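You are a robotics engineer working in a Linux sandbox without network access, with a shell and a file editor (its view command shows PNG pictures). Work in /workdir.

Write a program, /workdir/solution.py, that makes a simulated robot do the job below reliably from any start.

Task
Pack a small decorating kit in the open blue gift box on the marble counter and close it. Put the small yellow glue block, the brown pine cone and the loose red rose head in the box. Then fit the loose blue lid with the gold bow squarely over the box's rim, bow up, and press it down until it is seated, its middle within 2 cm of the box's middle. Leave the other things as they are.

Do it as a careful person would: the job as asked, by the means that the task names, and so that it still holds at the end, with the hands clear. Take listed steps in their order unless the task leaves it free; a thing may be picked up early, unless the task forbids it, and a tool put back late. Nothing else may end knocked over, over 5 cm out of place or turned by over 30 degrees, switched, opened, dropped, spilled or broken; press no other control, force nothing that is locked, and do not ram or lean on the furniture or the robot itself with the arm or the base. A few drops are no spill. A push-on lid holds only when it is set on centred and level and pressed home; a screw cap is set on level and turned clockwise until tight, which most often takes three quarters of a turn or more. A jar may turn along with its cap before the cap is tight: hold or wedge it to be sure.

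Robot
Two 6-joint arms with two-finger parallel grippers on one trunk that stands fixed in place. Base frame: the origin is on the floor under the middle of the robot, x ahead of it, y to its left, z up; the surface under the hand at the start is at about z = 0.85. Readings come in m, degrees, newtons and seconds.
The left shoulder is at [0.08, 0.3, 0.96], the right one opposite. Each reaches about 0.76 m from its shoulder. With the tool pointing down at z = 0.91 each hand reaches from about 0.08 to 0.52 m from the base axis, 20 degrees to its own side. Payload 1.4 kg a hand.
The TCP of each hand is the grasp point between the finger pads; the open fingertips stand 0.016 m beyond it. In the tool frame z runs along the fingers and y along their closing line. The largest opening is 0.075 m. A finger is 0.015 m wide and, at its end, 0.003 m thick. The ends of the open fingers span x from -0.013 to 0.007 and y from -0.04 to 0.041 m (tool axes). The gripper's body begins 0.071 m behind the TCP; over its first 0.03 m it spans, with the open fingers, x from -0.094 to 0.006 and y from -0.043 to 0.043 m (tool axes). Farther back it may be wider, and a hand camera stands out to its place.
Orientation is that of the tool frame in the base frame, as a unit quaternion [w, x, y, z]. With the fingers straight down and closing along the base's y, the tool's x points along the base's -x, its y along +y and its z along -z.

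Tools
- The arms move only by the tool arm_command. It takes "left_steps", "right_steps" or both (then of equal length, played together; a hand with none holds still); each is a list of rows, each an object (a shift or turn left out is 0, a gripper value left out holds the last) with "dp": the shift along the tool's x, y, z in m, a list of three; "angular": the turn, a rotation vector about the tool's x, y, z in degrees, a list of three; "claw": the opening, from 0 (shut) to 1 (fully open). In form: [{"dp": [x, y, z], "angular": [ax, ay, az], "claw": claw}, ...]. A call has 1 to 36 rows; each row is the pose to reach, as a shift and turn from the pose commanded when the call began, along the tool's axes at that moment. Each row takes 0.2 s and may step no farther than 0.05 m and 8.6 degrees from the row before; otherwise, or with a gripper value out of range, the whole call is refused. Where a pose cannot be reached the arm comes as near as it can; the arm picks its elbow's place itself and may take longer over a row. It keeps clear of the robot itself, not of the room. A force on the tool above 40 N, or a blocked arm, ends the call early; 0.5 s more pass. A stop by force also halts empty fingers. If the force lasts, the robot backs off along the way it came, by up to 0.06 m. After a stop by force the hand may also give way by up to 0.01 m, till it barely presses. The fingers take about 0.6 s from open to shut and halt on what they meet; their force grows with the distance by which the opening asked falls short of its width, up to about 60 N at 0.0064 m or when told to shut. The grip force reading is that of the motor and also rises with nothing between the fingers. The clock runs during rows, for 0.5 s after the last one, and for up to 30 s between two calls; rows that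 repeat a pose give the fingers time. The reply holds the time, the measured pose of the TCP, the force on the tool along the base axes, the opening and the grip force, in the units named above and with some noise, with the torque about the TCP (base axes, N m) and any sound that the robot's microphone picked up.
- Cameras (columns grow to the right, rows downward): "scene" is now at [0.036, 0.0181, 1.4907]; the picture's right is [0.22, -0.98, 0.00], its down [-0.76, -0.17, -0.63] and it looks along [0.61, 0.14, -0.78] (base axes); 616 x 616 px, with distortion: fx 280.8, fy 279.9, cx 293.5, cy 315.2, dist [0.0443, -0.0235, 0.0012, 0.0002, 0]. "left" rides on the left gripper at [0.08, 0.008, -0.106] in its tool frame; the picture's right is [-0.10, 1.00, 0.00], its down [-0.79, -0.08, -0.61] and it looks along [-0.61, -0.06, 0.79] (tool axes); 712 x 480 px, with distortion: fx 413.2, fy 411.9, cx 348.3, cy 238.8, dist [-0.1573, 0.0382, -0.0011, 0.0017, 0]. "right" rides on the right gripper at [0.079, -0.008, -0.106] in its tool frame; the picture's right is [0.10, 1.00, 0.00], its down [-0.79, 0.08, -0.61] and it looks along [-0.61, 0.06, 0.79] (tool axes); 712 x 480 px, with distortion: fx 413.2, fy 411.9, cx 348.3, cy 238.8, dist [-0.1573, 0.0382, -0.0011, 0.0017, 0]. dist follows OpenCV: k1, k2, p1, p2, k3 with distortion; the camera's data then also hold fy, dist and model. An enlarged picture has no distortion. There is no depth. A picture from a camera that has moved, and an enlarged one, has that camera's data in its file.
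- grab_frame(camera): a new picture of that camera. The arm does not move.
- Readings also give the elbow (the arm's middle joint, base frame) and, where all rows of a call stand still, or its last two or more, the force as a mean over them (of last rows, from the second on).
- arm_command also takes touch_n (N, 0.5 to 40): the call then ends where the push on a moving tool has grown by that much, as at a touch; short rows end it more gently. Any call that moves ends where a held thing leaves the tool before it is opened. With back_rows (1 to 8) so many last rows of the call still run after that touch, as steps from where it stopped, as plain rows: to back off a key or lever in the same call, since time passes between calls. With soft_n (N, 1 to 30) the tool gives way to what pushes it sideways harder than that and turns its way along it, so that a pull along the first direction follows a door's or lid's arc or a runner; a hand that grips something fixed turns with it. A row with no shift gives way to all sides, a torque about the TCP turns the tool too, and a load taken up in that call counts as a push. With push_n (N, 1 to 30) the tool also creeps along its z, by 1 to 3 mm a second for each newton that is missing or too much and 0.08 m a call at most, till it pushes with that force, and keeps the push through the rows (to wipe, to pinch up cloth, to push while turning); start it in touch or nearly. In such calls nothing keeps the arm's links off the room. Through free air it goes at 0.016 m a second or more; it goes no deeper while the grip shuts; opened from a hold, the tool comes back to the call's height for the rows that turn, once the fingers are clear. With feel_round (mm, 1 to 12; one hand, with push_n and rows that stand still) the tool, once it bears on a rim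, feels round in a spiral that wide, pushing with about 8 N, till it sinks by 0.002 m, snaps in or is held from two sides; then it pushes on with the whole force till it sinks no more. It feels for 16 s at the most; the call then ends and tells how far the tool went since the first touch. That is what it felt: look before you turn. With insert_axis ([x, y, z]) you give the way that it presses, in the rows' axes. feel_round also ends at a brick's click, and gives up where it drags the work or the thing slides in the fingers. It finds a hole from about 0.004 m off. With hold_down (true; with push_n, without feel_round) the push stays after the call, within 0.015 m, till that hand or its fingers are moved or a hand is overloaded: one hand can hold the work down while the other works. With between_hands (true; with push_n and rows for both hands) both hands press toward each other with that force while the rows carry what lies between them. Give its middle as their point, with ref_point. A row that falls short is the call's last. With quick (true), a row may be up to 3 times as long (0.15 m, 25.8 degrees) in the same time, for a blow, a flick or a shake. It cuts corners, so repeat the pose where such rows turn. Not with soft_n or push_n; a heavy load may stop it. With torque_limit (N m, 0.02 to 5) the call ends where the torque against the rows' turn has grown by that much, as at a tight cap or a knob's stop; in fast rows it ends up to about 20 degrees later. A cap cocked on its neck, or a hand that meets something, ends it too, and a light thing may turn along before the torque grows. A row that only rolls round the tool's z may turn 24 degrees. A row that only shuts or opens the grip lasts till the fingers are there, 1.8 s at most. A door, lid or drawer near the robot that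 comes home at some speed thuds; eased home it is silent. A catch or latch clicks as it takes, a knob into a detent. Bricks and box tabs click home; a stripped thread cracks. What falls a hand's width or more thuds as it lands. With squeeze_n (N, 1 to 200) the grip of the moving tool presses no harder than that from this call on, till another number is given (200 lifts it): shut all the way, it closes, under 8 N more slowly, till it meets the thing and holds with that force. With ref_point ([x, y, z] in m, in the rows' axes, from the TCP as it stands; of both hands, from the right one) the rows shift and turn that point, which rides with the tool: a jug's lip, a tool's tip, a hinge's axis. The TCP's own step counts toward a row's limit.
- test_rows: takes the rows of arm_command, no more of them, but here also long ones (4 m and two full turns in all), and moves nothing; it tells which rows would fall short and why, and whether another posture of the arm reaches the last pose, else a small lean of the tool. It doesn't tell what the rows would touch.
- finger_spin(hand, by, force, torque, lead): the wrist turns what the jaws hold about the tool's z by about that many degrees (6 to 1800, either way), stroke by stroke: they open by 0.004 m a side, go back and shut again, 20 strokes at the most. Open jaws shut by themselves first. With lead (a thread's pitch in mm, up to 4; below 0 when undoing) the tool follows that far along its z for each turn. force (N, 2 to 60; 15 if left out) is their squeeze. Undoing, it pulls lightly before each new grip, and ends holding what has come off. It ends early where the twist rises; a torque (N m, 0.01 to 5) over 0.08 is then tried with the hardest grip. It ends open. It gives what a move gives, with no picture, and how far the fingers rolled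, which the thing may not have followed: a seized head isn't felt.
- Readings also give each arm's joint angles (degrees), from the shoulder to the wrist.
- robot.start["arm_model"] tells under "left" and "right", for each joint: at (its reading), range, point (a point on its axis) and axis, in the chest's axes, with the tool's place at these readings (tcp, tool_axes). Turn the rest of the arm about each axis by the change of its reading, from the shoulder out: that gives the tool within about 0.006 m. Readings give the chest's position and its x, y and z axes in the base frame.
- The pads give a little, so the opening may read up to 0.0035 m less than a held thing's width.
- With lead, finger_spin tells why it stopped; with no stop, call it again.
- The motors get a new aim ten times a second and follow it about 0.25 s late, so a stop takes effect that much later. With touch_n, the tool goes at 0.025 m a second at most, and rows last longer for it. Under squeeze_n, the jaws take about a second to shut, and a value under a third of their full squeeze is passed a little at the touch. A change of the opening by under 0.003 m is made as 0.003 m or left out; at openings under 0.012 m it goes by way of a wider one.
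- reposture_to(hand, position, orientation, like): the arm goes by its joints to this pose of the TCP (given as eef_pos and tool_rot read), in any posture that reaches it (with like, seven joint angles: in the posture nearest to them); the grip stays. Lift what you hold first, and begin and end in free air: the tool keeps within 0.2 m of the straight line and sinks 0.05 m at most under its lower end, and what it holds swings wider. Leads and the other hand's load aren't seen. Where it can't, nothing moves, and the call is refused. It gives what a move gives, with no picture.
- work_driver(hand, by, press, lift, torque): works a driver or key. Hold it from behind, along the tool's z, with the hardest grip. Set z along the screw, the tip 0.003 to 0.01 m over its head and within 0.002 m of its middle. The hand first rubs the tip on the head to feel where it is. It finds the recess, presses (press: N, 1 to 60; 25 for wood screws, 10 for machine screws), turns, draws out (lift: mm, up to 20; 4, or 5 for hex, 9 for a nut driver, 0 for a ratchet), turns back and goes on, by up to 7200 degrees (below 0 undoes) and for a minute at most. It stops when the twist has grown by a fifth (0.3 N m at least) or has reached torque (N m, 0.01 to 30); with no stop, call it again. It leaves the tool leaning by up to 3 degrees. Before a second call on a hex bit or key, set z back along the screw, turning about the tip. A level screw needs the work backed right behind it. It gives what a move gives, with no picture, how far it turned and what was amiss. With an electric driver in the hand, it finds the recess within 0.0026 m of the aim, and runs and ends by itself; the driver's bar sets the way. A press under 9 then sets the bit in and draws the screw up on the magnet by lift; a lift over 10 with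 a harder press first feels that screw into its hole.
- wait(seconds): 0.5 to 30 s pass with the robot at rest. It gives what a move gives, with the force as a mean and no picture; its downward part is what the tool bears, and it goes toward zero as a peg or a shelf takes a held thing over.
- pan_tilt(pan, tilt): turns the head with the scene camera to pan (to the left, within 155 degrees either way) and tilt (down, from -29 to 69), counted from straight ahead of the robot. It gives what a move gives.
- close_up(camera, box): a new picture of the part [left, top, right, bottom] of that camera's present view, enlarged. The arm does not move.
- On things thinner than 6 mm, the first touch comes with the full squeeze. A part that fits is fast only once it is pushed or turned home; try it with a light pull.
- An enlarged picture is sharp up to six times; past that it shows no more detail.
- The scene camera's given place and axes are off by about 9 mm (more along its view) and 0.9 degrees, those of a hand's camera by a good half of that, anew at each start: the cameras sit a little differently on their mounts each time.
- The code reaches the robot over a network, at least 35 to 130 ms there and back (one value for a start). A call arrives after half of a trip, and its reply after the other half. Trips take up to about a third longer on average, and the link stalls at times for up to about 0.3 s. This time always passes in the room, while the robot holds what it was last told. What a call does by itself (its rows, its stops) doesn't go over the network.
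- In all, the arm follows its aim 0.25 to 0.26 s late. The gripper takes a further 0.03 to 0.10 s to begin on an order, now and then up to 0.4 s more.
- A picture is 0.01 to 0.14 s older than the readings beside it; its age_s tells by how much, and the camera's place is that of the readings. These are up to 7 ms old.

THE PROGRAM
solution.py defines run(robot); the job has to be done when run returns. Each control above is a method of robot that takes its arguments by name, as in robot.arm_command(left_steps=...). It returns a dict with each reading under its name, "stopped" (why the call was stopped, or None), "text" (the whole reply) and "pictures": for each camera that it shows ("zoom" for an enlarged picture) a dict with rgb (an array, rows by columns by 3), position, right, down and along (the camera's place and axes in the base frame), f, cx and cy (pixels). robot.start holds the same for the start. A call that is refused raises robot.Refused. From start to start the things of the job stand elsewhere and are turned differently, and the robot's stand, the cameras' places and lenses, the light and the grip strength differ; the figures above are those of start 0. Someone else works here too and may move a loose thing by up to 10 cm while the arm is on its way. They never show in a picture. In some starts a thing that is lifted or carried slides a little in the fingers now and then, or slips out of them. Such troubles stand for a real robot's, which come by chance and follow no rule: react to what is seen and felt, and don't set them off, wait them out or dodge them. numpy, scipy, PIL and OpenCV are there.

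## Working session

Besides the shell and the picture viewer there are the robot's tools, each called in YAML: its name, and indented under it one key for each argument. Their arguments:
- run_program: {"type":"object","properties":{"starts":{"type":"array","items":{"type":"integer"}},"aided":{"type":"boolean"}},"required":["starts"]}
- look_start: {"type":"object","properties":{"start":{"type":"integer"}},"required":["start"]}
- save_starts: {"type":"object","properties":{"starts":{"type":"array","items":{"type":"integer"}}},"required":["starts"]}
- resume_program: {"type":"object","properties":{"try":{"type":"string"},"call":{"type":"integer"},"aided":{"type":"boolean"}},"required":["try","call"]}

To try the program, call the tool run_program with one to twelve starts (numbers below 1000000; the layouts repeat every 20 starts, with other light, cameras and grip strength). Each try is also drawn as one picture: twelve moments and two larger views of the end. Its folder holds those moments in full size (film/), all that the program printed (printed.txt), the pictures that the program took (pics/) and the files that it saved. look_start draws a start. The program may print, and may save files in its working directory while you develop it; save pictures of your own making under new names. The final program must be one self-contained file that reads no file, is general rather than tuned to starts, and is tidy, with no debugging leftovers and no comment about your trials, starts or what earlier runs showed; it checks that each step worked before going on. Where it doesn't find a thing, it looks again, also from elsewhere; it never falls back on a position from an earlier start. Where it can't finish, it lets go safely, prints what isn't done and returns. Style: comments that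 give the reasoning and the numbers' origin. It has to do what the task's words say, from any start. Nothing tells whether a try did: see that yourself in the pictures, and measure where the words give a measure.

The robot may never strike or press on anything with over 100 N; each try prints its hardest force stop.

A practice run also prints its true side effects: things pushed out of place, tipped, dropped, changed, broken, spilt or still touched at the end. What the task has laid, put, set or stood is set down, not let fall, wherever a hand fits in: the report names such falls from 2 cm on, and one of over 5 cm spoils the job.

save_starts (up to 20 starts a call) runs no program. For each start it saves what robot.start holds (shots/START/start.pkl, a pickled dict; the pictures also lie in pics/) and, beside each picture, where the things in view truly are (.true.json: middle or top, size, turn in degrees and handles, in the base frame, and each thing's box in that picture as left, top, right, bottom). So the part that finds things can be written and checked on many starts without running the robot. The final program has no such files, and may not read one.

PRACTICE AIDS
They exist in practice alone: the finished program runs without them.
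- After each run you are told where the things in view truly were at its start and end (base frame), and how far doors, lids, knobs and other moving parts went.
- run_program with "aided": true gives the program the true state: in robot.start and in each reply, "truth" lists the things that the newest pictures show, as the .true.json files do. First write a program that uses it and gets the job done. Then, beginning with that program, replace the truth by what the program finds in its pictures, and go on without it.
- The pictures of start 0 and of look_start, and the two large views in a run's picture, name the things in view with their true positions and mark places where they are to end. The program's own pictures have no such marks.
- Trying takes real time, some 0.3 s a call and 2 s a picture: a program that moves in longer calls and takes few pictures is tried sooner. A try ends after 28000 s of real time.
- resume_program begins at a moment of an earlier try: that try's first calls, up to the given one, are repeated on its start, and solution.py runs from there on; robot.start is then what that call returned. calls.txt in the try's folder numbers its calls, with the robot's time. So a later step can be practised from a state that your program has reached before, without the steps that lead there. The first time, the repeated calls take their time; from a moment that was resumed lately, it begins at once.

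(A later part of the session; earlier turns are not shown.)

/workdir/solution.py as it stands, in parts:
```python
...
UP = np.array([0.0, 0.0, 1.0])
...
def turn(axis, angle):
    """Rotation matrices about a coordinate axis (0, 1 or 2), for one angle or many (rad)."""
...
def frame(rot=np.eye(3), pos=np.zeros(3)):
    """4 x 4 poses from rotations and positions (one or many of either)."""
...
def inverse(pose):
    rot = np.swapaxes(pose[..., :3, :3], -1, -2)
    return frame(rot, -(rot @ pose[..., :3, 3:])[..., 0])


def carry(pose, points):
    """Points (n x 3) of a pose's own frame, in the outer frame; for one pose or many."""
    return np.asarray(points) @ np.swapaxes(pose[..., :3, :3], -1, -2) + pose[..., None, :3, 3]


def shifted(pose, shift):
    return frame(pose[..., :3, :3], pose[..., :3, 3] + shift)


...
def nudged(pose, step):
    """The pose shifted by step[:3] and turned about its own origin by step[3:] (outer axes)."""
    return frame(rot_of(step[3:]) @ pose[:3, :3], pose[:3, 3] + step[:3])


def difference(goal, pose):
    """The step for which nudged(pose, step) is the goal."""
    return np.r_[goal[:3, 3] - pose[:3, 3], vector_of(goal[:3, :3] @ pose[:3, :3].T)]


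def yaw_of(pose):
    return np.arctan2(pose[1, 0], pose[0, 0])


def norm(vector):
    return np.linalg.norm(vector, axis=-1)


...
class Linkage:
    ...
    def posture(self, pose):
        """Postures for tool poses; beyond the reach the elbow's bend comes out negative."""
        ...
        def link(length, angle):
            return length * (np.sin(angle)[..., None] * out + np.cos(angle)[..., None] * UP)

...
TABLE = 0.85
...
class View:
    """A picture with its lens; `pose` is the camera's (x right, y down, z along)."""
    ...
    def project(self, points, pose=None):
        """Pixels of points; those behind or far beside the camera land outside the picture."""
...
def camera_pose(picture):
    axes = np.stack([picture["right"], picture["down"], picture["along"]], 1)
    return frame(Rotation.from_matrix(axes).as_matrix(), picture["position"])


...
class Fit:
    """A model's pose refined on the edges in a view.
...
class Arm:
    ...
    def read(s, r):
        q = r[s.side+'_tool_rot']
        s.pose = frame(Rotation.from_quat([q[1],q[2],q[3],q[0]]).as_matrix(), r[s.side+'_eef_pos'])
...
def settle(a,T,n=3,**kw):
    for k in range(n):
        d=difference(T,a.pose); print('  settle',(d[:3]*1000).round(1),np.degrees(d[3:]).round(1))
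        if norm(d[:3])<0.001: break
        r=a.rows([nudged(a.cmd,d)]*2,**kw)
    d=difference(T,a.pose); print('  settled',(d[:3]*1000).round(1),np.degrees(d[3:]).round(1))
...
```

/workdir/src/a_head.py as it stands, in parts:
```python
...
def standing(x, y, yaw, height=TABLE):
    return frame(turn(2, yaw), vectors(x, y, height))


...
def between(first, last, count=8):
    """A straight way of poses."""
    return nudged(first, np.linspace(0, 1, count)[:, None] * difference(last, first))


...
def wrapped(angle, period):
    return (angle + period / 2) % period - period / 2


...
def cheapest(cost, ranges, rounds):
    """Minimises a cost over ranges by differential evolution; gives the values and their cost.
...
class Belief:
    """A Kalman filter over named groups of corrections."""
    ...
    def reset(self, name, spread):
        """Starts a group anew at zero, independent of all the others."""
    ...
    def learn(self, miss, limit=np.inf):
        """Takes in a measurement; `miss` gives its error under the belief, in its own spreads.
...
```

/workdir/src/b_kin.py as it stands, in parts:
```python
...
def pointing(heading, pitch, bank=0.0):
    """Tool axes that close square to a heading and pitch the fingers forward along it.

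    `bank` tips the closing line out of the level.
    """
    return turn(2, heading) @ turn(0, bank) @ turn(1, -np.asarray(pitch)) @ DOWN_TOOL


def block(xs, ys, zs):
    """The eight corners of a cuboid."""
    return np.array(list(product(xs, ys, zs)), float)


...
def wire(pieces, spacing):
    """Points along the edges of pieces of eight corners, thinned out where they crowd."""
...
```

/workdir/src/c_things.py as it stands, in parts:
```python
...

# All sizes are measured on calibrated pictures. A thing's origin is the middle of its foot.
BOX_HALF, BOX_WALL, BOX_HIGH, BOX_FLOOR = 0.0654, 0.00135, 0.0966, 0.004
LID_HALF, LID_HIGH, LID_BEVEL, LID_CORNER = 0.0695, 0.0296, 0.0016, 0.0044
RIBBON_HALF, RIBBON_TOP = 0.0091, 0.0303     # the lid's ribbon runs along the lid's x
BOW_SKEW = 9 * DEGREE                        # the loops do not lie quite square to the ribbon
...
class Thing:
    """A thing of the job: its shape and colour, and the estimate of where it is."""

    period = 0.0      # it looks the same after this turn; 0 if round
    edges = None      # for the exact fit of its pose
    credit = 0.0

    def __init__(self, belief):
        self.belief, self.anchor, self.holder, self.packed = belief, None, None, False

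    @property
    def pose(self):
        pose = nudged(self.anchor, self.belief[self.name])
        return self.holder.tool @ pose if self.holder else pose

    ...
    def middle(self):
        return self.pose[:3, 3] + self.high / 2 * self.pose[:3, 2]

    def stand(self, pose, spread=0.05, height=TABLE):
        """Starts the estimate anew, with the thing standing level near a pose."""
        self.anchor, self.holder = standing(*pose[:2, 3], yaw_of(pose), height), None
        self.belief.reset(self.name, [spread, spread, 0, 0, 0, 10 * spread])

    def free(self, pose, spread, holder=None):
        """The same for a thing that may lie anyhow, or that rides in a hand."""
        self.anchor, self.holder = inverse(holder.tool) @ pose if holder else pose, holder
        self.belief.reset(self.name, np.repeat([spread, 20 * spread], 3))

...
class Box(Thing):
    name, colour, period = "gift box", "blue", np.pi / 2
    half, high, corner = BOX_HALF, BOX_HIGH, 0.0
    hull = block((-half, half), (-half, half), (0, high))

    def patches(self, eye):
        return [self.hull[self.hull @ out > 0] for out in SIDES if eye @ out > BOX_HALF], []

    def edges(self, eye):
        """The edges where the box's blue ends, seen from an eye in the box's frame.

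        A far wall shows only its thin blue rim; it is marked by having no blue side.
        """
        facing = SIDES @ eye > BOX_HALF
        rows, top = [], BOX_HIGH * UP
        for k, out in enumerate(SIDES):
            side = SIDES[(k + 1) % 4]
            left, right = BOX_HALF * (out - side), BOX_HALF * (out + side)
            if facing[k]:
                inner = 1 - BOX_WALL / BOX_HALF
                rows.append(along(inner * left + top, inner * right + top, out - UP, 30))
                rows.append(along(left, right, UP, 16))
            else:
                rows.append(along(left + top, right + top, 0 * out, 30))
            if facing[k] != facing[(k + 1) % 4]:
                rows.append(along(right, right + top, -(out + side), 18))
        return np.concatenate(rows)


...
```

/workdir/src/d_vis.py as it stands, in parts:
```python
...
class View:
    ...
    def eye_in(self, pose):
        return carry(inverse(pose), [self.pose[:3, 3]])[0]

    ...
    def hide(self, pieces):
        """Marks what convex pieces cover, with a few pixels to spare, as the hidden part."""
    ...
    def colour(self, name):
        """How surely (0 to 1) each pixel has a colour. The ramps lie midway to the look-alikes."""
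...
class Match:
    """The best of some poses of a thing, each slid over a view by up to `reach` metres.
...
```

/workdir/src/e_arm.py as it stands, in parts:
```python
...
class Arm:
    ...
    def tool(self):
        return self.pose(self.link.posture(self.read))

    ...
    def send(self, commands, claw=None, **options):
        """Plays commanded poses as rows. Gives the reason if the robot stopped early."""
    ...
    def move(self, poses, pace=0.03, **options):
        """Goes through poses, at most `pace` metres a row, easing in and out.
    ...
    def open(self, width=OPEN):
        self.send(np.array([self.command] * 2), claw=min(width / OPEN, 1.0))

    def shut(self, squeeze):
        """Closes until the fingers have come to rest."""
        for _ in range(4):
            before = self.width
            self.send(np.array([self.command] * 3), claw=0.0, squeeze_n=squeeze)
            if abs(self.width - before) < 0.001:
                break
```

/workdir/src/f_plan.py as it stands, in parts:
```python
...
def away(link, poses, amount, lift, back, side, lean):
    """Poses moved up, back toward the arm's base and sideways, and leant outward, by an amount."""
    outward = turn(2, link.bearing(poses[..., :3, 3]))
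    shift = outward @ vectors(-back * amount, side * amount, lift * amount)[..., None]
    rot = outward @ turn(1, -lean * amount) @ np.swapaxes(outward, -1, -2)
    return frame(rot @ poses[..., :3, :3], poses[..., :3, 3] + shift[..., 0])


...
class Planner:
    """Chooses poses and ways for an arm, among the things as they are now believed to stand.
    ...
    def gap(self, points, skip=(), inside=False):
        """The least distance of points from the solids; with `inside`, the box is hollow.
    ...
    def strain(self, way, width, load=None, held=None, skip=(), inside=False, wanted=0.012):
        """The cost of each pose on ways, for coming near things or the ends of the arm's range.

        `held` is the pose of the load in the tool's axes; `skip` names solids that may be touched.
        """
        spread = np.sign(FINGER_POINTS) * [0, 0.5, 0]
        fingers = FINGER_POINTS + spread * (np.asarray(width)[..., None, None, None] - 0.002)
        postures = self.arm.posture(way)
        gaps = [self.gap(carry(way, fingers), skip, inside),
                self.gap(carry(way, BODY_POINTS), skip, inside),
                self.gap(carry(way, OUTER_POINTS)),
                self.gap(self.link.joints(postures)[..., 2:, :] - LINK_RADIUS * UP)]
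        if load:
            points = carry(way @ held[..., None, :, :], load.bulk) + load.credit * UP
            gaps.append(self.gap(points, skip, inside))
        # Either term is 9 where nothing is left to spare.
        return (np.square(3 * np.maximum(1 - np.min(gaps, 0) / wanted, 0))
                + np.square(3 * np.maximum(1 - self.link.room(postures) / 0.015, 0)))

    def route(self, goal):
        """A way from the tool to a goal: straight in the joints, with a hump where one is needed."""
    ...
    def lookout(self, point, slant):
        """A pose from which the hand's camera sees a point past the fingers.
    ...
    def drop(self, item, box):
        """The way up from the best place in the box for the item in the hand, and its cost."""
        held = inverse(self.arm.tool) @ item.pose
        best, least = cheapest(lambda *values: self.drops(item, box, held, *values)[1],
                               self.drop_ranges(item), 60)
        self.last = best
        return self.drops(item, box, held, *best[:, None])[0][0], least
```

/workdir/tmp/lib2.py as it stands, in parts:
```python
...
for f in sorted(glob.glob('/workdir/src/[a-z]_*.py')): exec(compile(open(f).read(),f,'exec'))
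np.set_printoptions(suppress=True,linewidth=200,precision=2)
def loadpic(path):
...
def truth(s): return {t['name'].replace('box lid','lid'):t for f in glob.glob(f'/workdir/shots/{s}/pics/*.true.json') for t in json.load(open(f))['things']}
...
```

```bash
cd /workdir
python - <<'E'
p='/workdir/src/c_things.py'; s=open(p).read()
s=s.replace("    credit = 0.0\n","")
s=s.replace('''    hull = block((-half, half), (-half, half), (0, high))

    def patches(self, eye):
        return [self.hull], [block''','''    hull = block((-half, half), (-half, half), (0, high))
    bulk = wire([hull], 0.02)

    def patches(self, eye):
        return [self.hull], [block''')
s=s.replace("RIBBON_HALF, RIBBON_TOP =","LID_SEAT = BOX_HIGH - 0.027                  # height of the seated lid's foot\nRIBBON_HALF, RIBBON_TOP =")
open(p,'w').write(s)
p='/workdir/src/f_plan.py'; s=open(p).read()
s=s.replace('''            points = carry(way @ held[..., None, :, :], load.bulk) + load.credit * UP
            gaps.append(self.gap(points, skip, inside))''','''            gaps.append(self.gap(carry(way @ held[..., None, :, :], load.bulk), skip, inside))''')
s=s.replace("        self.last = best\n","        self.last = best  #DEV\n")
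s+='''
    def bow_ways(self, lid, places, grips, skip):
        """The cost of coming straight down to places of the lid, with grips on its bow."""
        way = shifted((places @ grips)[:, None], np.array([0, HOVER / 2, HOVER])[:, None] * UP)
        return self.strain(way, BOW_OPENING, lid, inverse(grips), [lid.name, "bow"] + skip).max(1)

    def lid_move(self, lid, source, target, skip, pitch, end, twist):
        """The cost of taking the lid from one place to another.

        The open fingers may come down with a twist, since the lid turns to them as they shut.
        """
        grips = bow_grip(pitch, end)
        return (self.bow_ways(lid, source @ frame(turn(2, twist)), grips, [])
                + self.bow_ways(lid, target, grips, skip) + 2 * pitch**2 + 15 * twist**2)

    LID_RANGES = [(0.1, 1.1), (-0.49, 1.49), (-0.35, 0.35)]


HOVER = 0.05            # height over its seat from which the lid comes down: 2 cm over the rim
BOW_OPENING = 0.05


def bow_grip(pitch, end):
    """Tool poses on the bow's knot in the lid's frame, from either end of the bow.

    The pads close across the ribbon of the loops, and the tips stay 2.5 mm over the lid's top.
    """
    rot = pointing(BOW_SKEW + (np.round(end) - 0.5) * np.pi, pitch)
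    point = -rot @ [-0.003, 0, 0.006]
    point[..., 2] = LID_HIGH + 0.0025 + 0.016 * np.cos(pitch) + 0.005 * np.sin(pitch)
    return frame(rot, point)


def seat(box, quarter):
    """The pose of the seated lid, for a number of quarter turns."""
    return box.pose @ frame(turn(2, np.round(quarter) * np.pi / 2), LID_SEAT * UP)
'''
open(p,'w').write(s)
E
cat > src/g_eyes.py <<'E'


# ---------------------------------------------------------------- keeping track of the things

class Eyes:
    """Takes pictures, finds the things in them and passes what they show to the belief."""

    def __init__(self, robot, belief, arms, things):
        self.robot, self.belief, self.arms, self.things = robot, belief, arms, things
        self.box = things[0]
        belief.reset("head", np.r_[0.006, 0.006, 0.009, [0.6 * DEGREE] * 3])

    def head_view(self, picture):
        told = camera_pose(picture)
        return View(picture, lambda: told @ nudged(np.eye(4), self.belief["head"]))

    def wide(self):
        self.whole = self.head_view(self.robot.grab_frame(camera="scene")["pictures"]["scene"])
        return self.whole

    def close(self, point, radius=0.125):
        """An enlarged scene picture of what lies round a point."""
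        view, pose = self.whole, self.whole.camera()
        half = radius * view.focal[0] / norm(point - pose[:3, 3])
        size = np.array(view.cool.shape[::-1])
        centre = np.clip(view.project(point, pose), half + 1, size - half - 1)
        box = np.int32(np.r_[centre - half, centre + half]).tolist()
        return self.head_view(self.robot.close_up(camera="scene", box=box)["pictures"]["zoom"])

    def in_box(self, pose):
        return abs((inverse(self.box.pose) @ pose)[:2, 3]).max() < BOX_HALF

    def layer(self, view, thing, anywhere=False):
        """Hides what stands before a thing in a view, and gives the layer of its colour."""
        view.pose = view.camera()
        eye, pieces = view.pose[:3, 3], []
        for arm in self.arms:
            gripper, rest = arm.pieces()
            own = norm(eye - arm.tool[:3, 3]) < 0.16
            pieces += gripper if own else gripper + rest
        for other in self.things:
            if other is thing or other.anchor is None:
                continue
            if other is self.box and not anywhere and thing.middle[2] < TABLE + BOX_HIGH \
                    and not thing.edges and self.in_box(thing.pose):
                pieces += [carry(other.pose, wall)
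                           for wall in other.patches(view.eye_in(other.pose))[0]]
            elif anywhere or norm(other.middle - eye) < norm(thing.middle - eye) and not (
                    other is self.box and thing.pose[2, 3] > TABLE + 0.05):
                pieces += [carry(other.pose, piece)
                           for piece in [other.hull] + other.patches(view.eye_in(other.pose))[1]]
        view.hide(pieces)
        return (view.colour(thing.colour) - 0.5) * (1 - view.hidden)

    @staticmethod
    def turns(thing, pose, step):
        """A pose turned through all the looks that the thing has."""
        return pose @ frame(turn(2, np.arange(-thing.period / 2, thing.period / 2 + 1e-3, step)))

    def sight(self, view, thing, reach=0.11):
        """Looks for a thing within `reach` of where it should be, and learns from it if it's there."""
        layer, pose = self.layer(view, thing), thing.pose
        resting = not thing.holder and pose[2, 3] < TABLE + 0.01
        if not (thing.edges and thing.holder):
            # The outline changes with the place, so the wide search is followed by a narrow one.
            for width, step in ((reach, 10 * DEGREE), (0.015, 4 * DEGREE)):
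                match = Match(view, layer, thing, self.turns(thing, pose, step), width)
                pose = match.pose
            say("  match", thing.name, round(match.score, 2), round(match.seen, 2))  #DEV
            if match.seen < 0.4 or match.score < 0.5 * match.seen:
                return False
        if thing.edges:
            miss, pose = self.fitted(view, thing, pose)
            if not miss:
                return False
        else:
            # An item's outline gives its middle to about 1.5 mm, less well where part is hidden.
            spread = 0.0015 * view.focal[0] / norm(thing.middle - view.pose[:3, 3]) / match.seen**3

            def miss():
                turned = wrapped(yaw_of(thing.pose) - yaw_of(pose), thing.period or np.pi)
                return np.r_[(view.project(thing.middle, view.camera()) - match.pixel) / spread,
                             bool(thing.period and resting) * turned / (5 * DEGREE)]

        before = thing.pose  #DEV
        if not self.belief.learn(miss, 6):
            # Too far off to be an error of the cameras: the thing has been moved, or has slid.
            say("  MOVED", thing.name, (pose[:3, 3] - before[:3, 3]) * 1000, miss())  #DEV
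            if resting:
                thing.stand(pose, height=thing.pose[2, 3])
            else:
                thing.free(pose if thing.edges else thing.pose, 0.01, thing.holder)
            if not self.belief.learn(miss, 12):
                return False
        say("  saw", thing.name, thing.pose[:3, 3] * 1000, round(np.degrees(yaw_of(thing.pose)), 1), "moved", (thing.pose - before)[:3, 3] * 1000, "miss", miss())  #DEV
        return True

    @staticmethod
    def fitted(view, thing, pose):
        """The measurement that the edges of the box or the lid give, if enough of them show."""
        fit = max((Fit(view, thing, pose, reach) for reach in (20, 8)), key=lambda fit: fit.count)
        say("  fit", thing.name, round(fit.share, 2), fit.count)  #DEV
        if fit.share < 0.45 or fit.count < 30:
            return None, pose
        # Neighbouring edge points err alike, so they count as 0.5 px; the model itself is good
        # to 0.3 mm, 0.2 degrees and, as to the distance that its size gives, 0.3 per cent.
        floor = np.diag(np.repeat([0.0003, 0.2 * DEGREE], 3) ** 2)
        ray = 0.003 * (fit.pose - view.pose)[:3, 3]
        floor[:3, :3] += np.outer(ray, ray)
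        cov = 0.25 * np.linalg.inv(fit.weight + 1e-3 * np.eye(6)) + floor
        root, taken = np.linalg.inv(np.linalg.cholesky(cov)), view.pose

        def miss():
            step = difference(taken @ inverse(view.camera()) @ thing.pose, fit.pose)
            return root @ step

        # Of the turns that look alike, the one nearest to the belief is meant.
        off = yaw_of(inverse(fit.pose) @ thing.pose)
        fit.pose = fit.pose @ frame(turn(2, off - wrapped(off, thing.period)))
        return miss, fit.pose

    def search(self, view, thing):
        """Looks for a thing all over the part of the counter that the arms can reach."""
        layer = self.layer(view, thing, anywhere=True)
        matches = [Match(view, layer, thing, self.turns(thing, standing(x, y, 0), 10 * DEGREE), 0.05)
                   for x, y in product(np.arange(0.36, 0.77, 0.08), np.arange(-0.44, 0.53, 0.08))]
        matches.sort(key=lambda match: -match.score)
        say("  search", thing.name, [(round(m.score, 2), (m.pose[:2, 3] * 1000).round().tolist()) for m in matches[:4]])  #DEV
        for match in matches[:4]:
            if match.score > 0.35:
                thing.stand(match.pose)
                if self.sight(self.close(thing.middle) if view is self.whole else view, thing, 0.03):
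                    return True
        thing.anchor = None
        return False
E
cat > src/h_job.py <<'E'


# ---------------------------------------------------------------- the job

class Job:
    def __init__(self, robot):
        self.robot, belief = robot, Belief()
        self.left, self.right = self.arms = [Arm(robot, side, belief) for side in ("left", "right")]
        self.things = [kind(belief) for kind in (Box, Lid, Glue, Cone, Rose)]
        self.box, self.lid, *self.items = self.things
        self.eyes = Eyes(robot, belief, self.arms, self.things)
        self.nearest = np.inf
        DEV["job"] = self  #DEV

    def planner(self, arm):
        return Planner(arm, self.things)

    def travel(self, arm, goal):
        arm.go(self.planner(arm).route(goal))

    @staticmethod
    def berth(arm):
        """Where a hand waits: high and to its own side, out of the scene camera's way."""
        side = np.sign(arm.link.base[1])
        return frame(pointing(side * 0.6, 0.6), [0.29, side * 0.46, TABLE + 0.21])

    def park(self, arm):
        if norm(arm.tool[:3, 3] - self.berth(arm)[:3, 3]) > 0.03:
            self.travel(arm, self.berth(arm))

    def begin(self):
        """Clears the view. Nothing on the counter near the hands is higher than the box."""
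        for arm in self.arms:
            arm.view(self.robot.start["pictures"][arm.side])
            arm.go(between(arm.tool, away(arm.link, arm.tool, 1, 0.13, 0.02, 0, 0.2)))
            arm.view()
            arm.go(between(arm.tool, self.berth(arm)))
        self.robot.pan_tilt(pan=0, tilt=50)
        view = self.eyes.wide()
        for thing in self.things:
            self.eyes.search(view, thing)

    def inspect(self, arm, thing, slant):
        """Shows a thing to a hand's camera, which also tells that arm's offsets."""
        self.travel(arm, self.planner(arm).lookout(thing.middle, slant))
        return self.check(arm, thing)

    def check(self, arm, *things):
        """Looks at things with the scene camera and a hand's; True if the first one was seen."""
        view, seen = arm.view(), []
        for thing in things:
            seen.append(self.eyes.sight(self.eyes.close(thing.middle), thing)
                        | self.eyes.sight(view, thing))
        return seen[0]
E
cat > src/dev_log.py <<'E'


# ---- development logger
import pickle as _pk, time as _time
DEV = {"t0": _time.time(), "lines": []}
np.set_printoptions(suppress=True, linewidth=220, precision=1)
def say(*a):
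    print("[%3d %s]" % (DEV["log"].n if "log" in DEV else 0, DEV["log"].pic if "log" in DEV else ""), *a, flush=True)
class Logged:
    def __init__(self, robot):
        self._r = robot; self.Refused = robot.Refused; self.start = robot.start
        self.log = [("start", {}, self._slim(robot.start))]; self.n = 0; self.pic = ""; self.truth = {}
        DEV["log"] = self
    def _slim(self, r):
        r = dict(r); r["pictures"] = {k: {a: b for a, b in p.items() if a != "rgb"} for k, p in r.get("pictures", {}).items()}
        for t in r.get("truth", []) or []:
            if hasattr(self, "truth"): self.truth[t["name"]] = t
        return r
    def __getattr__(self, name):
        def call(**kw):
            r = getattr(self._r, name)(**kw)
            self.n += 1
            if "camera" in kw: self.pic = kw["camera"][0] + ("z" if name == "close_up" else "")
            self.log.append((name, kw, self._slim(r)))
            if name == "arm_command":
                extra = [l for l in r["text"].split("\n") if not l.startswith(("t:", "left", "right", "chest", "head"))]
                if r["stopped"] or extra: say("REPLY", r["stopped"], [e[:300] for e in extra if not e.startswith("tru")])
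            return r
        return call
    def note(self, key, value):
        self.log[-1][2].setdefault("notes", {})[key] = value
    def save(self):
        _pk.dump(self.log, open("log.pkl", "wb"))
        say("real time %.0f s" % (_time.time() - DEV["t0"]))
def true_of(name):
    t = DEV["log"].truth.get(name)
    return t and (t["centre"], t["yaw"], t["tilt"], t["foot_top_z"])
E
cat > tmp/exp3.py <<'E'

def run(robot):
    robot = Logged(robot)
    try:
        job = Job(robot); job.begin(); arm = job.left; lid, box = job.lid, job.box; eyes = job.eyes
        job.inspect(arm, box, 0.4); job.inspect(arm, lid, -0.5); job.inspect(arm, lid, 0.5)
        P = job.planner(arm)
        best, c = cheapest(lambda q, *v: P.lid_move(lid, lid.pose[None], seat(box, q), [box.name], *v), [(-.49, 3.49)] + P.LID_RANGES, 25)
        say("lid plan", best * [1, 57, 1, 57], c)
        G = bow_grip(best[1], best[2]); tw = frame(turn(2, best[3]))
        job.travel(arm, shifted(lid.pose @ tw @ G, HOVER * UP)); job.check(arm, lid)
        arm.open(BOW_OPENING)
        goal = shifted(lid.pose @ tw @ G, 0.015 * UP); arm.go(between(arm.tool, goal), 0.015); say("err", difference(goal, arm.tool) * 1000); job.check(arm, lid)
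        goal = lid.pose @ tw @ G; arm.go(between(arm.tool, goal), 0.01); say("err", difference(goal, arm.tool) * 1000); arm.settle(goal); say("err", difference(goal, arm.tool) * 1000)
        arm.shut(200); say("width", arm.width * 1000)
        lid.free(arm.tool @ inverse(G), 0.003, arm); arm.load = lid
        arm.go(between(arm.tool, shifted(arm.tool, HOVER * UP)), 0.015)
        job.check(arm, lid); say("held vs plan", difference(inverse(arm.tool) @ lid.pose, inverse(G)) * 1000)
        aim = lambda h: shifted(seat(box, best[0]), h * UP) @ inverse(lid.pose) @ arm.tool
        rel = lambda: difference(inverse(seat(box, best[0])) @ lid.pose, np.eye(4)) * np.repeat([1000, 57.3], 3)
        job.travel(arm, aim(HOVER))
        for h in (HOVER, 0.036, 0.036):
            arm.settle(aim(h), 0.001); say("rel before", rel())
            v = eyes.close(box.middle + 0.07 * UP, 0.14); eyes.sight(v, box); eyes.sight(v, lid)
            v = arm.view(); eyes.sight(v, lid); eyes.sight(v, box); say("rel", rel(), true_of("box lid"), true_of("gift box"))
        for h in (0.031, 0.024, 0.017, 0.01, 0.003, -0.004):
            st = arm.move(aim(h), 0.004); say(h, st, "rel", rel(), arm.reply["left_mean force"] if "left_mean force" in arm.reply else arm.reply["left_force"], "bias", np.degrees(arm.bias))
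            v = eyes.close(box.middle + 0.07 * UP, 0.14); say(true_of("box lid"), true_of("gift box"))
        base = arm.command
        for d in (0.005, 0.01, 0.015, 0.02, 0.025):
            arm.send(np.array([shifted(base, -d * UP)] * 3)); say(d, "rel", rel(), arm.reply["left_mean force"], 'lag', np.degrees(arm.link.posture(arm.command) - arm.link.posture(arm.read)))
            v = eyes.close(box.middle + 0.07 * UP, 0.14); say(true_of("box lid"), true_of("gift box"))
        arm.send(np.array([base] * 3)); arm.open(BOW_OPENING); lid.free(lid.pose, 0.003); arm.load = None
        arm.go(between(arm.tool, shifted(arm.tool, HOVER * UP)), 0.015); job.park(arm)
        v = eyes.close(box.middle + 0.07 * UP, 0.14); eyes.sight(v, lid, 0.02); eyes.sight(v, box, 0.02); say("rel", rel(), true_of("box lid"), true_of("gift box"))
    finally:
        robot.save()
E
cat src/[a-z]_*.py src/dev_log.py tmp/exp3.py > solution.py; python -c "import ast;ast.parse(open('/workdir/solution.py').read())"; sed -i 's#^np.set_printoptions#say=lambda *a: print(*a)\nDEV={}\nnp.set_printoptions#' tmp/lib2.py
```

```text
(no output)
```

run_program:
  starts: [1]
  aided: true

```text
start 1: the program crashed; ended at 0 s after 0 calls; force stops 0; side effects: none; picture: runs/006_start1/film.png
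truly, at the start (base frame, m): glue block middle [0.42, -0.129, 0.861], turned -20.0 degrees; gift box middle [0.467, -0.007, 0.898], turned -175.0 degrees; pine cone middle [0.63, -0.172, 0.878], turned -174.0 degrees; rose head middle [0.51, -0.176, 0.867], turned -89.0 degrees; box lid middle [0.491, 0.21, 0.876], turned 47.0 degrees; fern bunch middle [0.57, -0.582, 0.894], turned -90.0 degrees; fallen leaf middle [0.689, 0.057, 0.852], turned -90.0 degrees; fallen leaf middle [0.741, -0.059, 0.852], turned 60.0 degrees; fallen leaf middle [0.74, 0.035, 0.852], turned -40.0 degrees
truly, at the end (base frame, m): glue block middle [0.42, -0.129, 0.861], turned -20.0 degrees; gift box middle [0.467, -0.007, 0.898], turned -175.0 degrees; pine cone middle [0.63, -0.172, 0.878], turned -174.0 degrees; rose head middle [0.51, -0.176, 0.867], turned -89.0 degrees; box lid middle [0.491, 0.21, 0.876], turned 47.0 degrees; fern bunch middle [0.57, -0.582, 0.894], turned -90.0 degrees; fallen leaf middle [0.689, 0.057, 0.852], turned -90.0 degrees; fallen leaf middle [0.741, -0.059, 0.852], turned 60.0 degrees; fallen leaf middle [0.74, 0.035, 0.852], turned -40.0 degrees
Traceback (most recent call last):
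  File "solution.py", line 1251, in run
    robot = Logged(robot)
  File "solution.py", line 1223, in __init__
    self.log = [("start", {}, self._slim(robot.start))]; self.n = 0; self.pic = ""; self.truth = {}
                              ~~~~~~~~~~^^^^^^^^^^^^^
  File "solution.py", line 1228, in _slim
    if hasattr(self, "truth"): self.truth[t["name"]] = t
                               ~~~~~~~~~~^^^^^^^^^^^
TypeError: 'function' object does not support item assignment
```

```bash
cd /workdir && python - <<'E'
p='/workdir/src/dev_log.py'; s=open(p).read()
s=s.replace("self._r = robot;","self.truth = {}; self._r = robot;").replace('; self.pic = ""; self.truth = {}','; self.pic = ""')
open(p,'w').write(s)
E
cat src/[a-z]_*.py src/dev_log.py tmp/exp3.py > solution.py; wc -l src/*
```

```text
  179 src/a_head.py
  114 src/b_kin.py
  150 src/c_things.py
  199 src/d_vis.py
   37 src/dev_log.py
  144 src/e_arm.py
  236 src/f_plan.py
  135 src/g_eyes.py
   54 src/h_job.py
 1248 total
```

run_program:
  starts: [1]
  aided: true

```text
start 1: the program ran to its end; ended at 110 s after 82 calls; force stops 0; side effects: none; picture: runs/007_start1/film.png
truly, at the start (base frame, m): glue block middle [0.42, -0.129, 0.861], turned -20.0 degrees; gift box middle [0.467, -0.007, 0.898], turned -175.0 degrees; pine cone middle [0.63, -0.172, 0.878], turned -174.0 degrees; rose head middle [0.51, -0.176, 0.867], turned -89.0 degrees; box lid middle [0.491, 0.21, 0.876], turned 47.0 degrees; fern bunch middle [0.57, -0.582, 0.894], turned -90.0 degrees; fallen leaf middle [0.689, 0.057, 0.852], turned -90.0 degrees; fallen leaf middle [0.741, -0.059, 0.852], turned 60.0 degrees; fallen leaf middle [0.74, 0.035, 0.852], turned -40.0 degrees
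truly, at the end (base frame, m): glue block middle [0.42, -0.129, 0.861], turned -20.0 degrees; gift box middle [0.558, -0.022, 0.899], turned -175.0 degrees; pine cone middle [0.63, -0.172, 0.878], turned -174.0 degrees; rose head middle [0.51, -0.176, 0.867], turned -89.0 degrees; box lid middle [0.573, -0.031, 0.97], turned -85.0 degrees; rose petal middle [0.416, -0.613, 0.851], turned 110.0 degrees; fern bunch middle [0.57, -0.582, 0.894], turned -90.0 degrees; dye pail middle [0.529, -0.737, 0.925], turned -90.0 degrees; rose petal middle [0.672, 0.453, 0.852], turned -100.0 degrees; bouquet in orange paper middle [0.126, -0.862, 1.093], turned -90.0 degrees
truly, parts that move: blue tape dispenser roll turns from 0 (shut) to 360 (open) degrees: -0 at the start, -0 to -0 on the way, -0 at the end; blue small tape dispenser roll turns from 0 (shut) to 360 (open) degrees: -0 at the start, -0 to -0 on the way, -0 at the end
0.2 -0.   0.9  0.1 -0.1]
[ 59 sz] ([0.561, -0.022, 0.973], -84.0, 0, [0.947, 0.999]) ([0.558, -0.021, 0.899], -175.0, 0, [0.85, 0.947])
[ 60 sz] 0.017 None rel [-0.7  2.8 29.3  1.2  0.8 -0.3] [6.3, -3.0, 3.7] bias [ 0.1  0.2  0.8  0.8  0.8 -0.4]
[ 61 sz] ([0.561, -0.022, 0.973], -84.0, 0, [0.947, 0.999]) ([0.557, -0.021, 0.898], -175.0, 0, [0.85, 0.947])
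[ 62 sz] 0.01 None rel [-0.9  3.4 27.5  1.8  1.2 -0.3] [5.2, -0.8, 8.0] bias [-0.   1.6  0.9  1.7  1.8 -1. ]
[ 63 sz] ([0.561, -0.021, 0.972], -84.0, 0, [0.945, 0.998]) ([0.557, -0.021, 0.898], -175.0, 0, [0.85, 0.947])
[ 64 sz] 0.003 None rel [-2.6  4.  25.6  2.4  1.5 -0.3] [-0.8, 1.9, 10.4] bias [-0.3  2.   1.3  2.   2.  -1.8]
[ 65 sz] ([0.563, -0.021, 0.971], -83.0, 1, [0.945, 0.998]) ([0.557, -0.021, 0.898], -175.0, 0, [0.849, 0.947])
[ 66 sz] -0.004 None rel [-4.2  5.5 25.   3.3  2.2 -0.8] [2.4, 2.3, 13.0] bias [-0.7  2.   2.   2.   2.  -2. ]
[ 67 sz] ([0.564, -0.021, 0.972], -84.0, 0, [0.945, 0.998]) ([0.557, -0.022, 0.898], -175.0, 0, [0.849, 0.946])
[ 68 sz] 0.005 rel [-4.6  6.3 24.7  3.5  2.4 -1. ] [3.52, 2.37, 15.45] lag [-0.9  4.5  3.4  2.2  4.6 -2.6]
[ 69 sz] ([0.564, -0.022, 0.972], -84.0, 0, [0.945, 0.998]) ([0.557, -0.022, 0.898], -174.0, 0, [0.849, 0.946])
[ 70 sz] 0.01 rel [-5.7  8.  24.8  4.4  2.8 -1.3] [2.81, 2.41, 15.19] lag [-1.   4.9  3.2  2.9  5.4 -2.7]
[ 71 sz] ([0.565, -0.023, 0.972], -84.0, 0, [0.946, 0.998]) ([0.558, -0.022, 0.898], -174.0, 0, [0.849, 0.946])
[ 72 sz] 0.015 rel [-6.6  9.8 24.4  5.   3.  -1.4] [2.94, 2.78, 15.91] lag [-1.   5.1  3.4  3.2  5.7 -3. ]
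[ 73 sz] ([0.566, -0.024, 0.972], -84.0, 0, [0.946, 0.998]) ([0.558, -0.022, 0.898], -174.0, 0, [0.849, 0.946])
[ 74 sz] 0.02 rel [-7.5 11.4 24.2  5.5  3.2 -1.4] [2.39, 2.91, 16.35] lag [-1.   5.5  3.5  3.5  5.9 -3.4]
[ 75 sz] ([0.567, -0.025, 0.972], -84.0, 0, [0.946, 0.998]) ([0.558, -0.022, 0.898], -174.0, 0, [0.849, 0.946])
[ 76 sz] 0.025 rel [-8.2 12.4 24.1  5.9  3.5 -1.5] [2.97, 2.86, 17.16] lag [-1.   5.7  3.7  3.4  6.2 -3.5]
[ 77 sz] ([0.568, -0.025, 0.972], -83.0, 0, [0.945, 0.998]) ([0.558, -0.021, 0.898], -174.0, 0, [0.849, 0.946])
[ 82 sz]   match lid 0.46 1.0
[ 82 sz]   match gift box 0.74 0.96
[ 82 sz]   fit gift box 0.79 81
[ 82 sz]   saw gift box [553.2 -29.8 850. ] 5.0 moved [-0.7 -0.1  0. ] miss [-1.2  1.4 -2.3  1.3  3.4  0.1]
[ 82 sz] rel [-11.9  16.   27.    4.7   5.3  -2. ] ([0.573, -0.031, 0.97], -85.0, 17, [0.916, 1.025]) ([0.558, -0.022, 0.899], -175.0, 0, [0.85, 0.947])
[ 82 sz] real time 239 s
```

```bash
cd /workdir && head -n 105 runs/007_start1/printed.txt | cut -c1-230; ls runs/007_start1/pics | grep png | tr '\n' ' '
```

```text
[  8 s]   search gift box [(0.88, [473.0, -14.0]), (0.84, [461.0, -13.0]), (0.84, [473.0, -13.0]), (0.83, [461.0, -12.0])]
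[  9 sz]   match gift box 0.89 1.0
[  9 sz]   fit gift box 0.8 137
[  9 sz]   saw gift box [462.7 -14.7 850. ] 4.9 moved [-10.7  -0.3   0. ] miss [-0.2  0.   0.   0.   0.3 -0. ]
[  9 sz]   search lid [(0.85, [488.0, 206.0]), (0.76, [492.0, 205.0]), (0.37, [476.0, 223.0]), (0.35, [559.0, 283.0])]
[ 10 sz]   match lid 0.87 1.0
[ 10 sz]   fit lid 0.94 143
[ 10 sz]   saw lid [486.7 202.9 850. ] -43.6 moved [-0.9 -2.8  0. ] miss [ 0.9  0.1 -0.2  0.6  0.1  0. ]
[ 10 sz]   search glue block [(0.7, [414.0, -136.0]), (0.68, [414.0, -135.0]), (0.27, [410.0, -148.0]), (0.2, [407.0, -76.0])]
[ 11 sz]   match glue block 0.91 1.0
[ 11 sz]   saw glue block [ 413.9 -137.1  850. ] -21.1 moved [ 0.  -1.1  0. ] miss [-0.  0. -0.]
[ 11 sz]   search pine cone [(0.82, [623.0, -181.0]), (0.78, [623.0, -181.0]), (0.44, [620.0, -172.0]), (0.36, [345.0, 315.0])]
[ 12 sz]   match pine cone 0.66 1.0
[ 12 sz]   saw pine cone [ 620.  -181.7  850. ] 0.0 moved [-3.  -0.7  0. ] miss [-0. -0.  0.]
[ 12 sz]   search rose head [(0.76, [505.0, -189.0]), (0.53, [499.0, -188.0]), (0.17, [501.0, -178.0]), (0.14, [594.0, -194.0])]
[ 13 sz]   match rose head 0.78 1.0
[ 13 sz]   saw rose head [ 503.1 -188.5  850. ] 0.0 moved [-1.4  0.2  0. ] miss [ 0. -0.  0.]
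[ 16 sz]   match gift box 0.47 0.6
[ 16 sz]   fit gift box 0.95 59
[ 16 sz]   MOVED gift box [ 90.1 -14.6   1. ] [ -34.6   -2.9 -209.5  -25.6  -56.7    0.1]
[ 16 sz]   saw gift box [552.5 -28.8 850. ] 5.1 moved [ 90.6 -14.8   0. ] miss [ 0.2 -0.  -0.1 -0.   0.1 -0. ]
[ 16 sz]   match gift box 0.77 0.99
[ 16 sz]   fit gift box 0.72 132
[ 16 sz]   saw gift box [557.5 -28.2 850. ] 4.8 moved [5.  0.7 0. ] miss [-0.1  0.   0.   0.1 -0.1  0.3]
[ 19 sz]   match lid 0.78 0.92
[ 19 sz]   fit lid 0.91 125
[ 19 sz]   saw lid [492.5 203.9 850. ] -43.8 moved [0. 0. 0.] miss [ 0.5 -0.1 -0.4  0.6  0.1  0. ]
[ 19 sz]   match lid 0.72 0.98
[ 19 sz]   fit lid 0.91 131
[ 19 sz]   saw lid [488.2 203.  850. ] -43.5 moved [-4.3 -0.9  0. ] miss [ 0.1 -0.   0.1 -0.6  0.4 -0.3]
[ 22 sz]   match lid 0.54 0.59
[ 22 sz]   fit lid 0.93 74
[ 22 sz]   saw lid [487.8 203.6 850. ] -43.5 moved [-0.1 -0.   0. ] miss [ 0.3  0.1 -0.3  0.7  0.5  0.3]
[ 22 sz]   match lid 0.8 0.97
[ 22 sz]   fit lid 0.94 135
[ 22 sz]   saw lid [487.9 203.4 850. ] -43.5 moved [ 0.1 -0.2  0. ] miss [ 0.1  0.1 -0.  -0.6  0.1  0. ]
[ 22 sz] lid plan [ 1.7 55.6  0.8 -0. ] 2.9077628332628453
[ 25 sz]   match lid 0.14 0.12
[ 25 sz]   match lid 0.22 0.12
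[ 27 sz] err [-0.5  0.2 -0.4  2.1  3.4 -1.1]
[ 29 sz]   match lid 0.0 0.0
[ 29 sz]   match lid 0.57 0.89
[ 29 sz]   fit lid 0.85 70
[ 29 sz]   saw lid [487.3 202.3 850. ] -43.4 moved [-0.6 -1.1  0. ] miss [-0.1  0.1 -0.1 -0.4 -0.1 -0.7]
[ 30 sz] err [ 0.9 -0.2  0.8 -5.2 -4.6  0.6]
[ 30 sz] err [ 0.9 -0.2  0.8 -5.2 -4.6  0.6]
[ 32 sz] width 16.299999999999997
[ 35 sz]   fit lid 0.0 0
[ 35 sz]   fit lid 0.46 53
[ 35 sz]   saw lid [485.7 207.9 898.3] -38.1 moved [-1.1  4.5 -0.2] miss [-0.  -0.2  0.  -0.  -0.  -0.1]
[ 35 sz] held vs plan [ -1.4   3.4   2.5 -80.3   1.6 -48.2]
[ 41 sz] rel before [-1.7  0.3 46.   0.   0.1 -0. ]
[ 42 sz]   match gift box 0.81 1.0
[ 42 sz]   fit gift box 0.87 67
[ 42 sz]   saw gift box [553.9 -29.5 850. ] 5.0 moved [ 0.5 -0.4  0. ] miss [-1.3  0.7  0.8  0.3 -0.9 -0.1]
[ 42 sz]   fit lid 0.84 94
[ 42 sz]   saw lid [551.6 -23.4 965.5] -176.2 moved [-4.3  5.5 -0. ] miss [ 0.6 -0.4 -0.2 -0.8 -0.6  2.2]
[ 43 l]   fit lid 0.69 74
[ 43 l]   MOVED lid [-4.1  1.9  1.2] [13.  -2.5 -2.8  1.3 -5.8  8.8]
[ 43 l]   saw lid [547.5 -21.6 966.7] -178.1 moved [-4.1  1.9  1.2] miss [ 0.  0.  0. -0.  0. -0.]
[ 43 l]   match gift box 0.0 0.0
[ 43 l] rel [ 4.1 -8.1 47.1 -0.5 -1.8 -3.3] ([0.558, -0.016, 0.99], -86.0, 1, [0.962, 1.018]) ([0.558, -0.021, 0.899], -175.0, 0, [0.85, 0.947])
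[ 47 l] rel before [-2.4  0.4 44.4  0.2  1.1  0.2]
[ 48 sz]   match gift box 0.8 1.0
[ 48 sz]   fit gift box 0.87 67
[ 48 sz]   saw gift box [552.6 -29.3 850. ] 5.1 moved [ 0.2 -0.   0. ] miss [-0.8  0.6  0.4  0.8 -0.6 -0. ]
[ 48 sz]   fit lid 0.91 100
[ 48 sz]   saw lid [559.2 -29.5 965. ] -173.5 moved [ 4.3 -0.1  0.8] miss [-0.9  0.2 -0.1 -0.4  0.8 -2. ]
[ 49 l]   fit lid 0.63 68
[ 49 l]   saw lid [559.4 -29.6 965. ] -173.6 moved [ 0.1 -0.1  0. ] miss [-0.  -1.2  0.5  0.1 -0.9  1.2]
[ 49 l]   match gift box 0.01 0.0
[ 49 l] rel [-5.6  0.4 45.4  0.1  1.8  1.4] ([0.565, -0.022, 0.988], -83.0, 2, [0.96, 1.016]) ([0.558, -0.021, 0.899], -175.0, 0, [0.85, 0.947])
[ 53 l] rel before [-0.5  0.3 30.9  0.  -0.5 -0.1]
[ 54 sz]   match gift box 0.72 0.93
[ 54 sz]   fit gift box 1.0 43
[ 54 sz]   saw gift box [553.9 -29.8 850. ] 5.1 moved [ 0.1 -0.1  0. ] miss [-1.2  0.2 -0.7  0.1  0.5 -0.3]
[ 54 sz]   fit lid 0.74 84
[ 54 sz]   saw lid [553.7 -31.7 950.2] -175.0 moved [-0.4 -1.7 -0.6] miss [-0.5  1.   0.1 -1.2  0.1 -1.2]
[ 55 l]   fit lid 0.63 68
[ 55 l]   saw lid [553.7 -31.7 950.2] -175.0 moved [ 0. -0. -0.] miss [-0.8 -0.3  0.5 -0.3 -0.1 -0.5]
[ 55 l]   match gift box 0.02 0.0
[ 55 l] rel [ 0.4  2.  30.6 -0.1 -0.5 -0.1] ([0.56, -0.024, 0.973], -84.0, 0, [0.946, 1.0]) ([0.558, -0.021, 0.899], -175.0, 0, [0.85, 0.947])
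[ 56 l] 0.031 None rel [-0.2  1.1 31.2  0.3  0.5 -0.2] [3.9, -2.4, 1.2] bias [ 0.1  0.2 -0.5  0.5 -0.4 -0.1]
[ 57 sz] ([0.56, -0.023, 0.974], -85.0, 0, [0.947, 1.0]) ([0.558, -0.021, 0.899], -175.0, 0, [0.85, 0.947])
[ 58 sz] 0.024 None rel [-1.8  1.4 30.1  0.9  0.3  0.1] [9.5, -3.4, 2.5] bias [ 0.1  0.2 -0.   0.9  0.1 -0.1]
[ 59 sz] ([0.561, -0.022, 0.973], -84.0, 0, [0.947, 0.999]) ([0.558, -0.021, 0.899], -175.0, 0, [0.85, 0.947])
[ 60 sz] 0.017 None rel [-0.7  2.8 29.3  1.2  0.8 -0.3] [6.3, -3.0, 3.7] bias [ 0.1  0.2  0.8  0.8  0.8 -0.4]
[ 61 sz] ([0.561, -0.022, 0.973], -84.0, 0, [0.947, 0.999]) ([0.557, -0.021, 0.898], -175.0, 0, [0.85, 0.947])
[ 62 sz] 0.01 None rel [-0.9  3.4 27.5  1.8  1.2 -0.3] [5.2, -0.8, 8.0] bias [-0.   1.6  0.9  1.7  1.8 -1. ]
[ 63 sz] ([0.561, -0.021, 0.972], -84.0, 0, [0.945, 0.998]) ([0.557, -0.021, 0.898], -175.0, 0, [0.85, 0.947])
[ 64 sz] 0.003 None rel [-2.6  4.  25.6  2.4  1.5 -0.3] [-0.8, 1.9, 10.4] bias [-0.3  2.   1.3  2.   2.  -1.8]
[ 65 sz] ([0.563, -0.021, 0.971], -83.0, 1, [0.945, 0.998]) ([0.557, -0.021, 0.898], -175.0, 0, [0.849, 0.947])
[ 66 sz] -0.004 None rel [-4.2  5.5 25.   3.3  2.2 -0.8] [2.4, 2.3, 13.0] bias [-0.7  2.   2.   2.   2.  -2. ]
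[ 67 sz] ([0.564, -0.021, 0.972], -84.0, 0, [0.945, 0.998]) ([0.557, -0.022, 0.898], -175.0, 0, [0.849, 0.946])
[ 68 sz] 0.005 rel [-4.6  6.3 24.7  3.5  2.4 -1. ] [3.52, 2.37, 15.45] lag [-0.9  4.5  3.4  2.2  4.6 -2.6]
[ 69 sz] ([0.564, -0.022, 0.972], -84.0, 0, [0.945, 0.998]) ([0.557, -0.022, 0.898], -174.0, 0, [0.849, 0.946])
[ 70 sz] 0.01 rel [-5.7  8.  24.8  4.4  2.8 -1.3] [2.81, 2.41, 15.19] lag [-1.   4.9  3.2  2.9  5.4 -2.7]
[ 71 sz] ([0.565, -0.023, 0.972], -84.0, 0, [0.946, 0.998]) ([0.558, -0.022, 0.898], -174.0, 0, [0.849, 0.946])
[ 72 sz] 0.015 rel [-6.6  9.8 24.4  5.   3.  -1.4] [2.94, 2.78, 15.91] lag [-1.   5.1  3.4  3.2  5.7 -3. ]
[ 73 sz] ([0.566, -0.024, 0.972], -84.0, 0, [0.946, 0.998]) ([0.558, -0.022, 0.898], -174.0, 0, [0.849, 0.946])
[ 74 sz] 0.02 rel [-7.5 11.4 24.2  5.5  3.2 -1.4] [2.39, 2.91, 16.35] lag [-1.   5.5  3.5  3.5  5.9 -3.4]
[ 75 sz] ([0.567, -0.025, 0.972], -84.0, 0, [0.946, 0.998]) ([0.558, -0.022, 0.898], -174.0, 0, [0.849, 0.946])
[ 76 sz] 0.025 rel [-8.2 12.4 24.1  5.9  3.5 -1.5] [2.97, 2.86, 17.16] lag [-1.   5.7  3.7  3.4  6.2 -3.5]
[ 77 sz] ([0.568, -0.025, 0.972], -83.0, 0, [0.945, 0.998]) ([0.558, -0.021, 0.898], -174.0, 0, [0.849, 0.946])
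[ 82 sz]   match lid 0.46 1.0
000_left.png 000_right.png 000_scene.png 002_left.png 006_right.png 010_scene.png 011_zoom.png 012_zoom.png 013_zoom.png 014_zoom.png 015_zoom.png 018_left.png 019_zoom.png 021_left.png 022_zoom.png 025_left.png 026_zoom.png 029_left.png 030_zoom.png 033_left.png 034_zoom.png 040_left.png 041_zoom.png 050_zoom.png 051_left.png 057_zoom.png 058_left.png 064_zoom.png 065_left.png 067_zoom.png 070_zoom.png 072_zoom.png 074_zoom.png 077_zoom.png 080_zoom.png 082_zoom.png 084_zoom.png 086_zoom.png 089_zoom.png 091_zoom.png 098_zoom.png 
```

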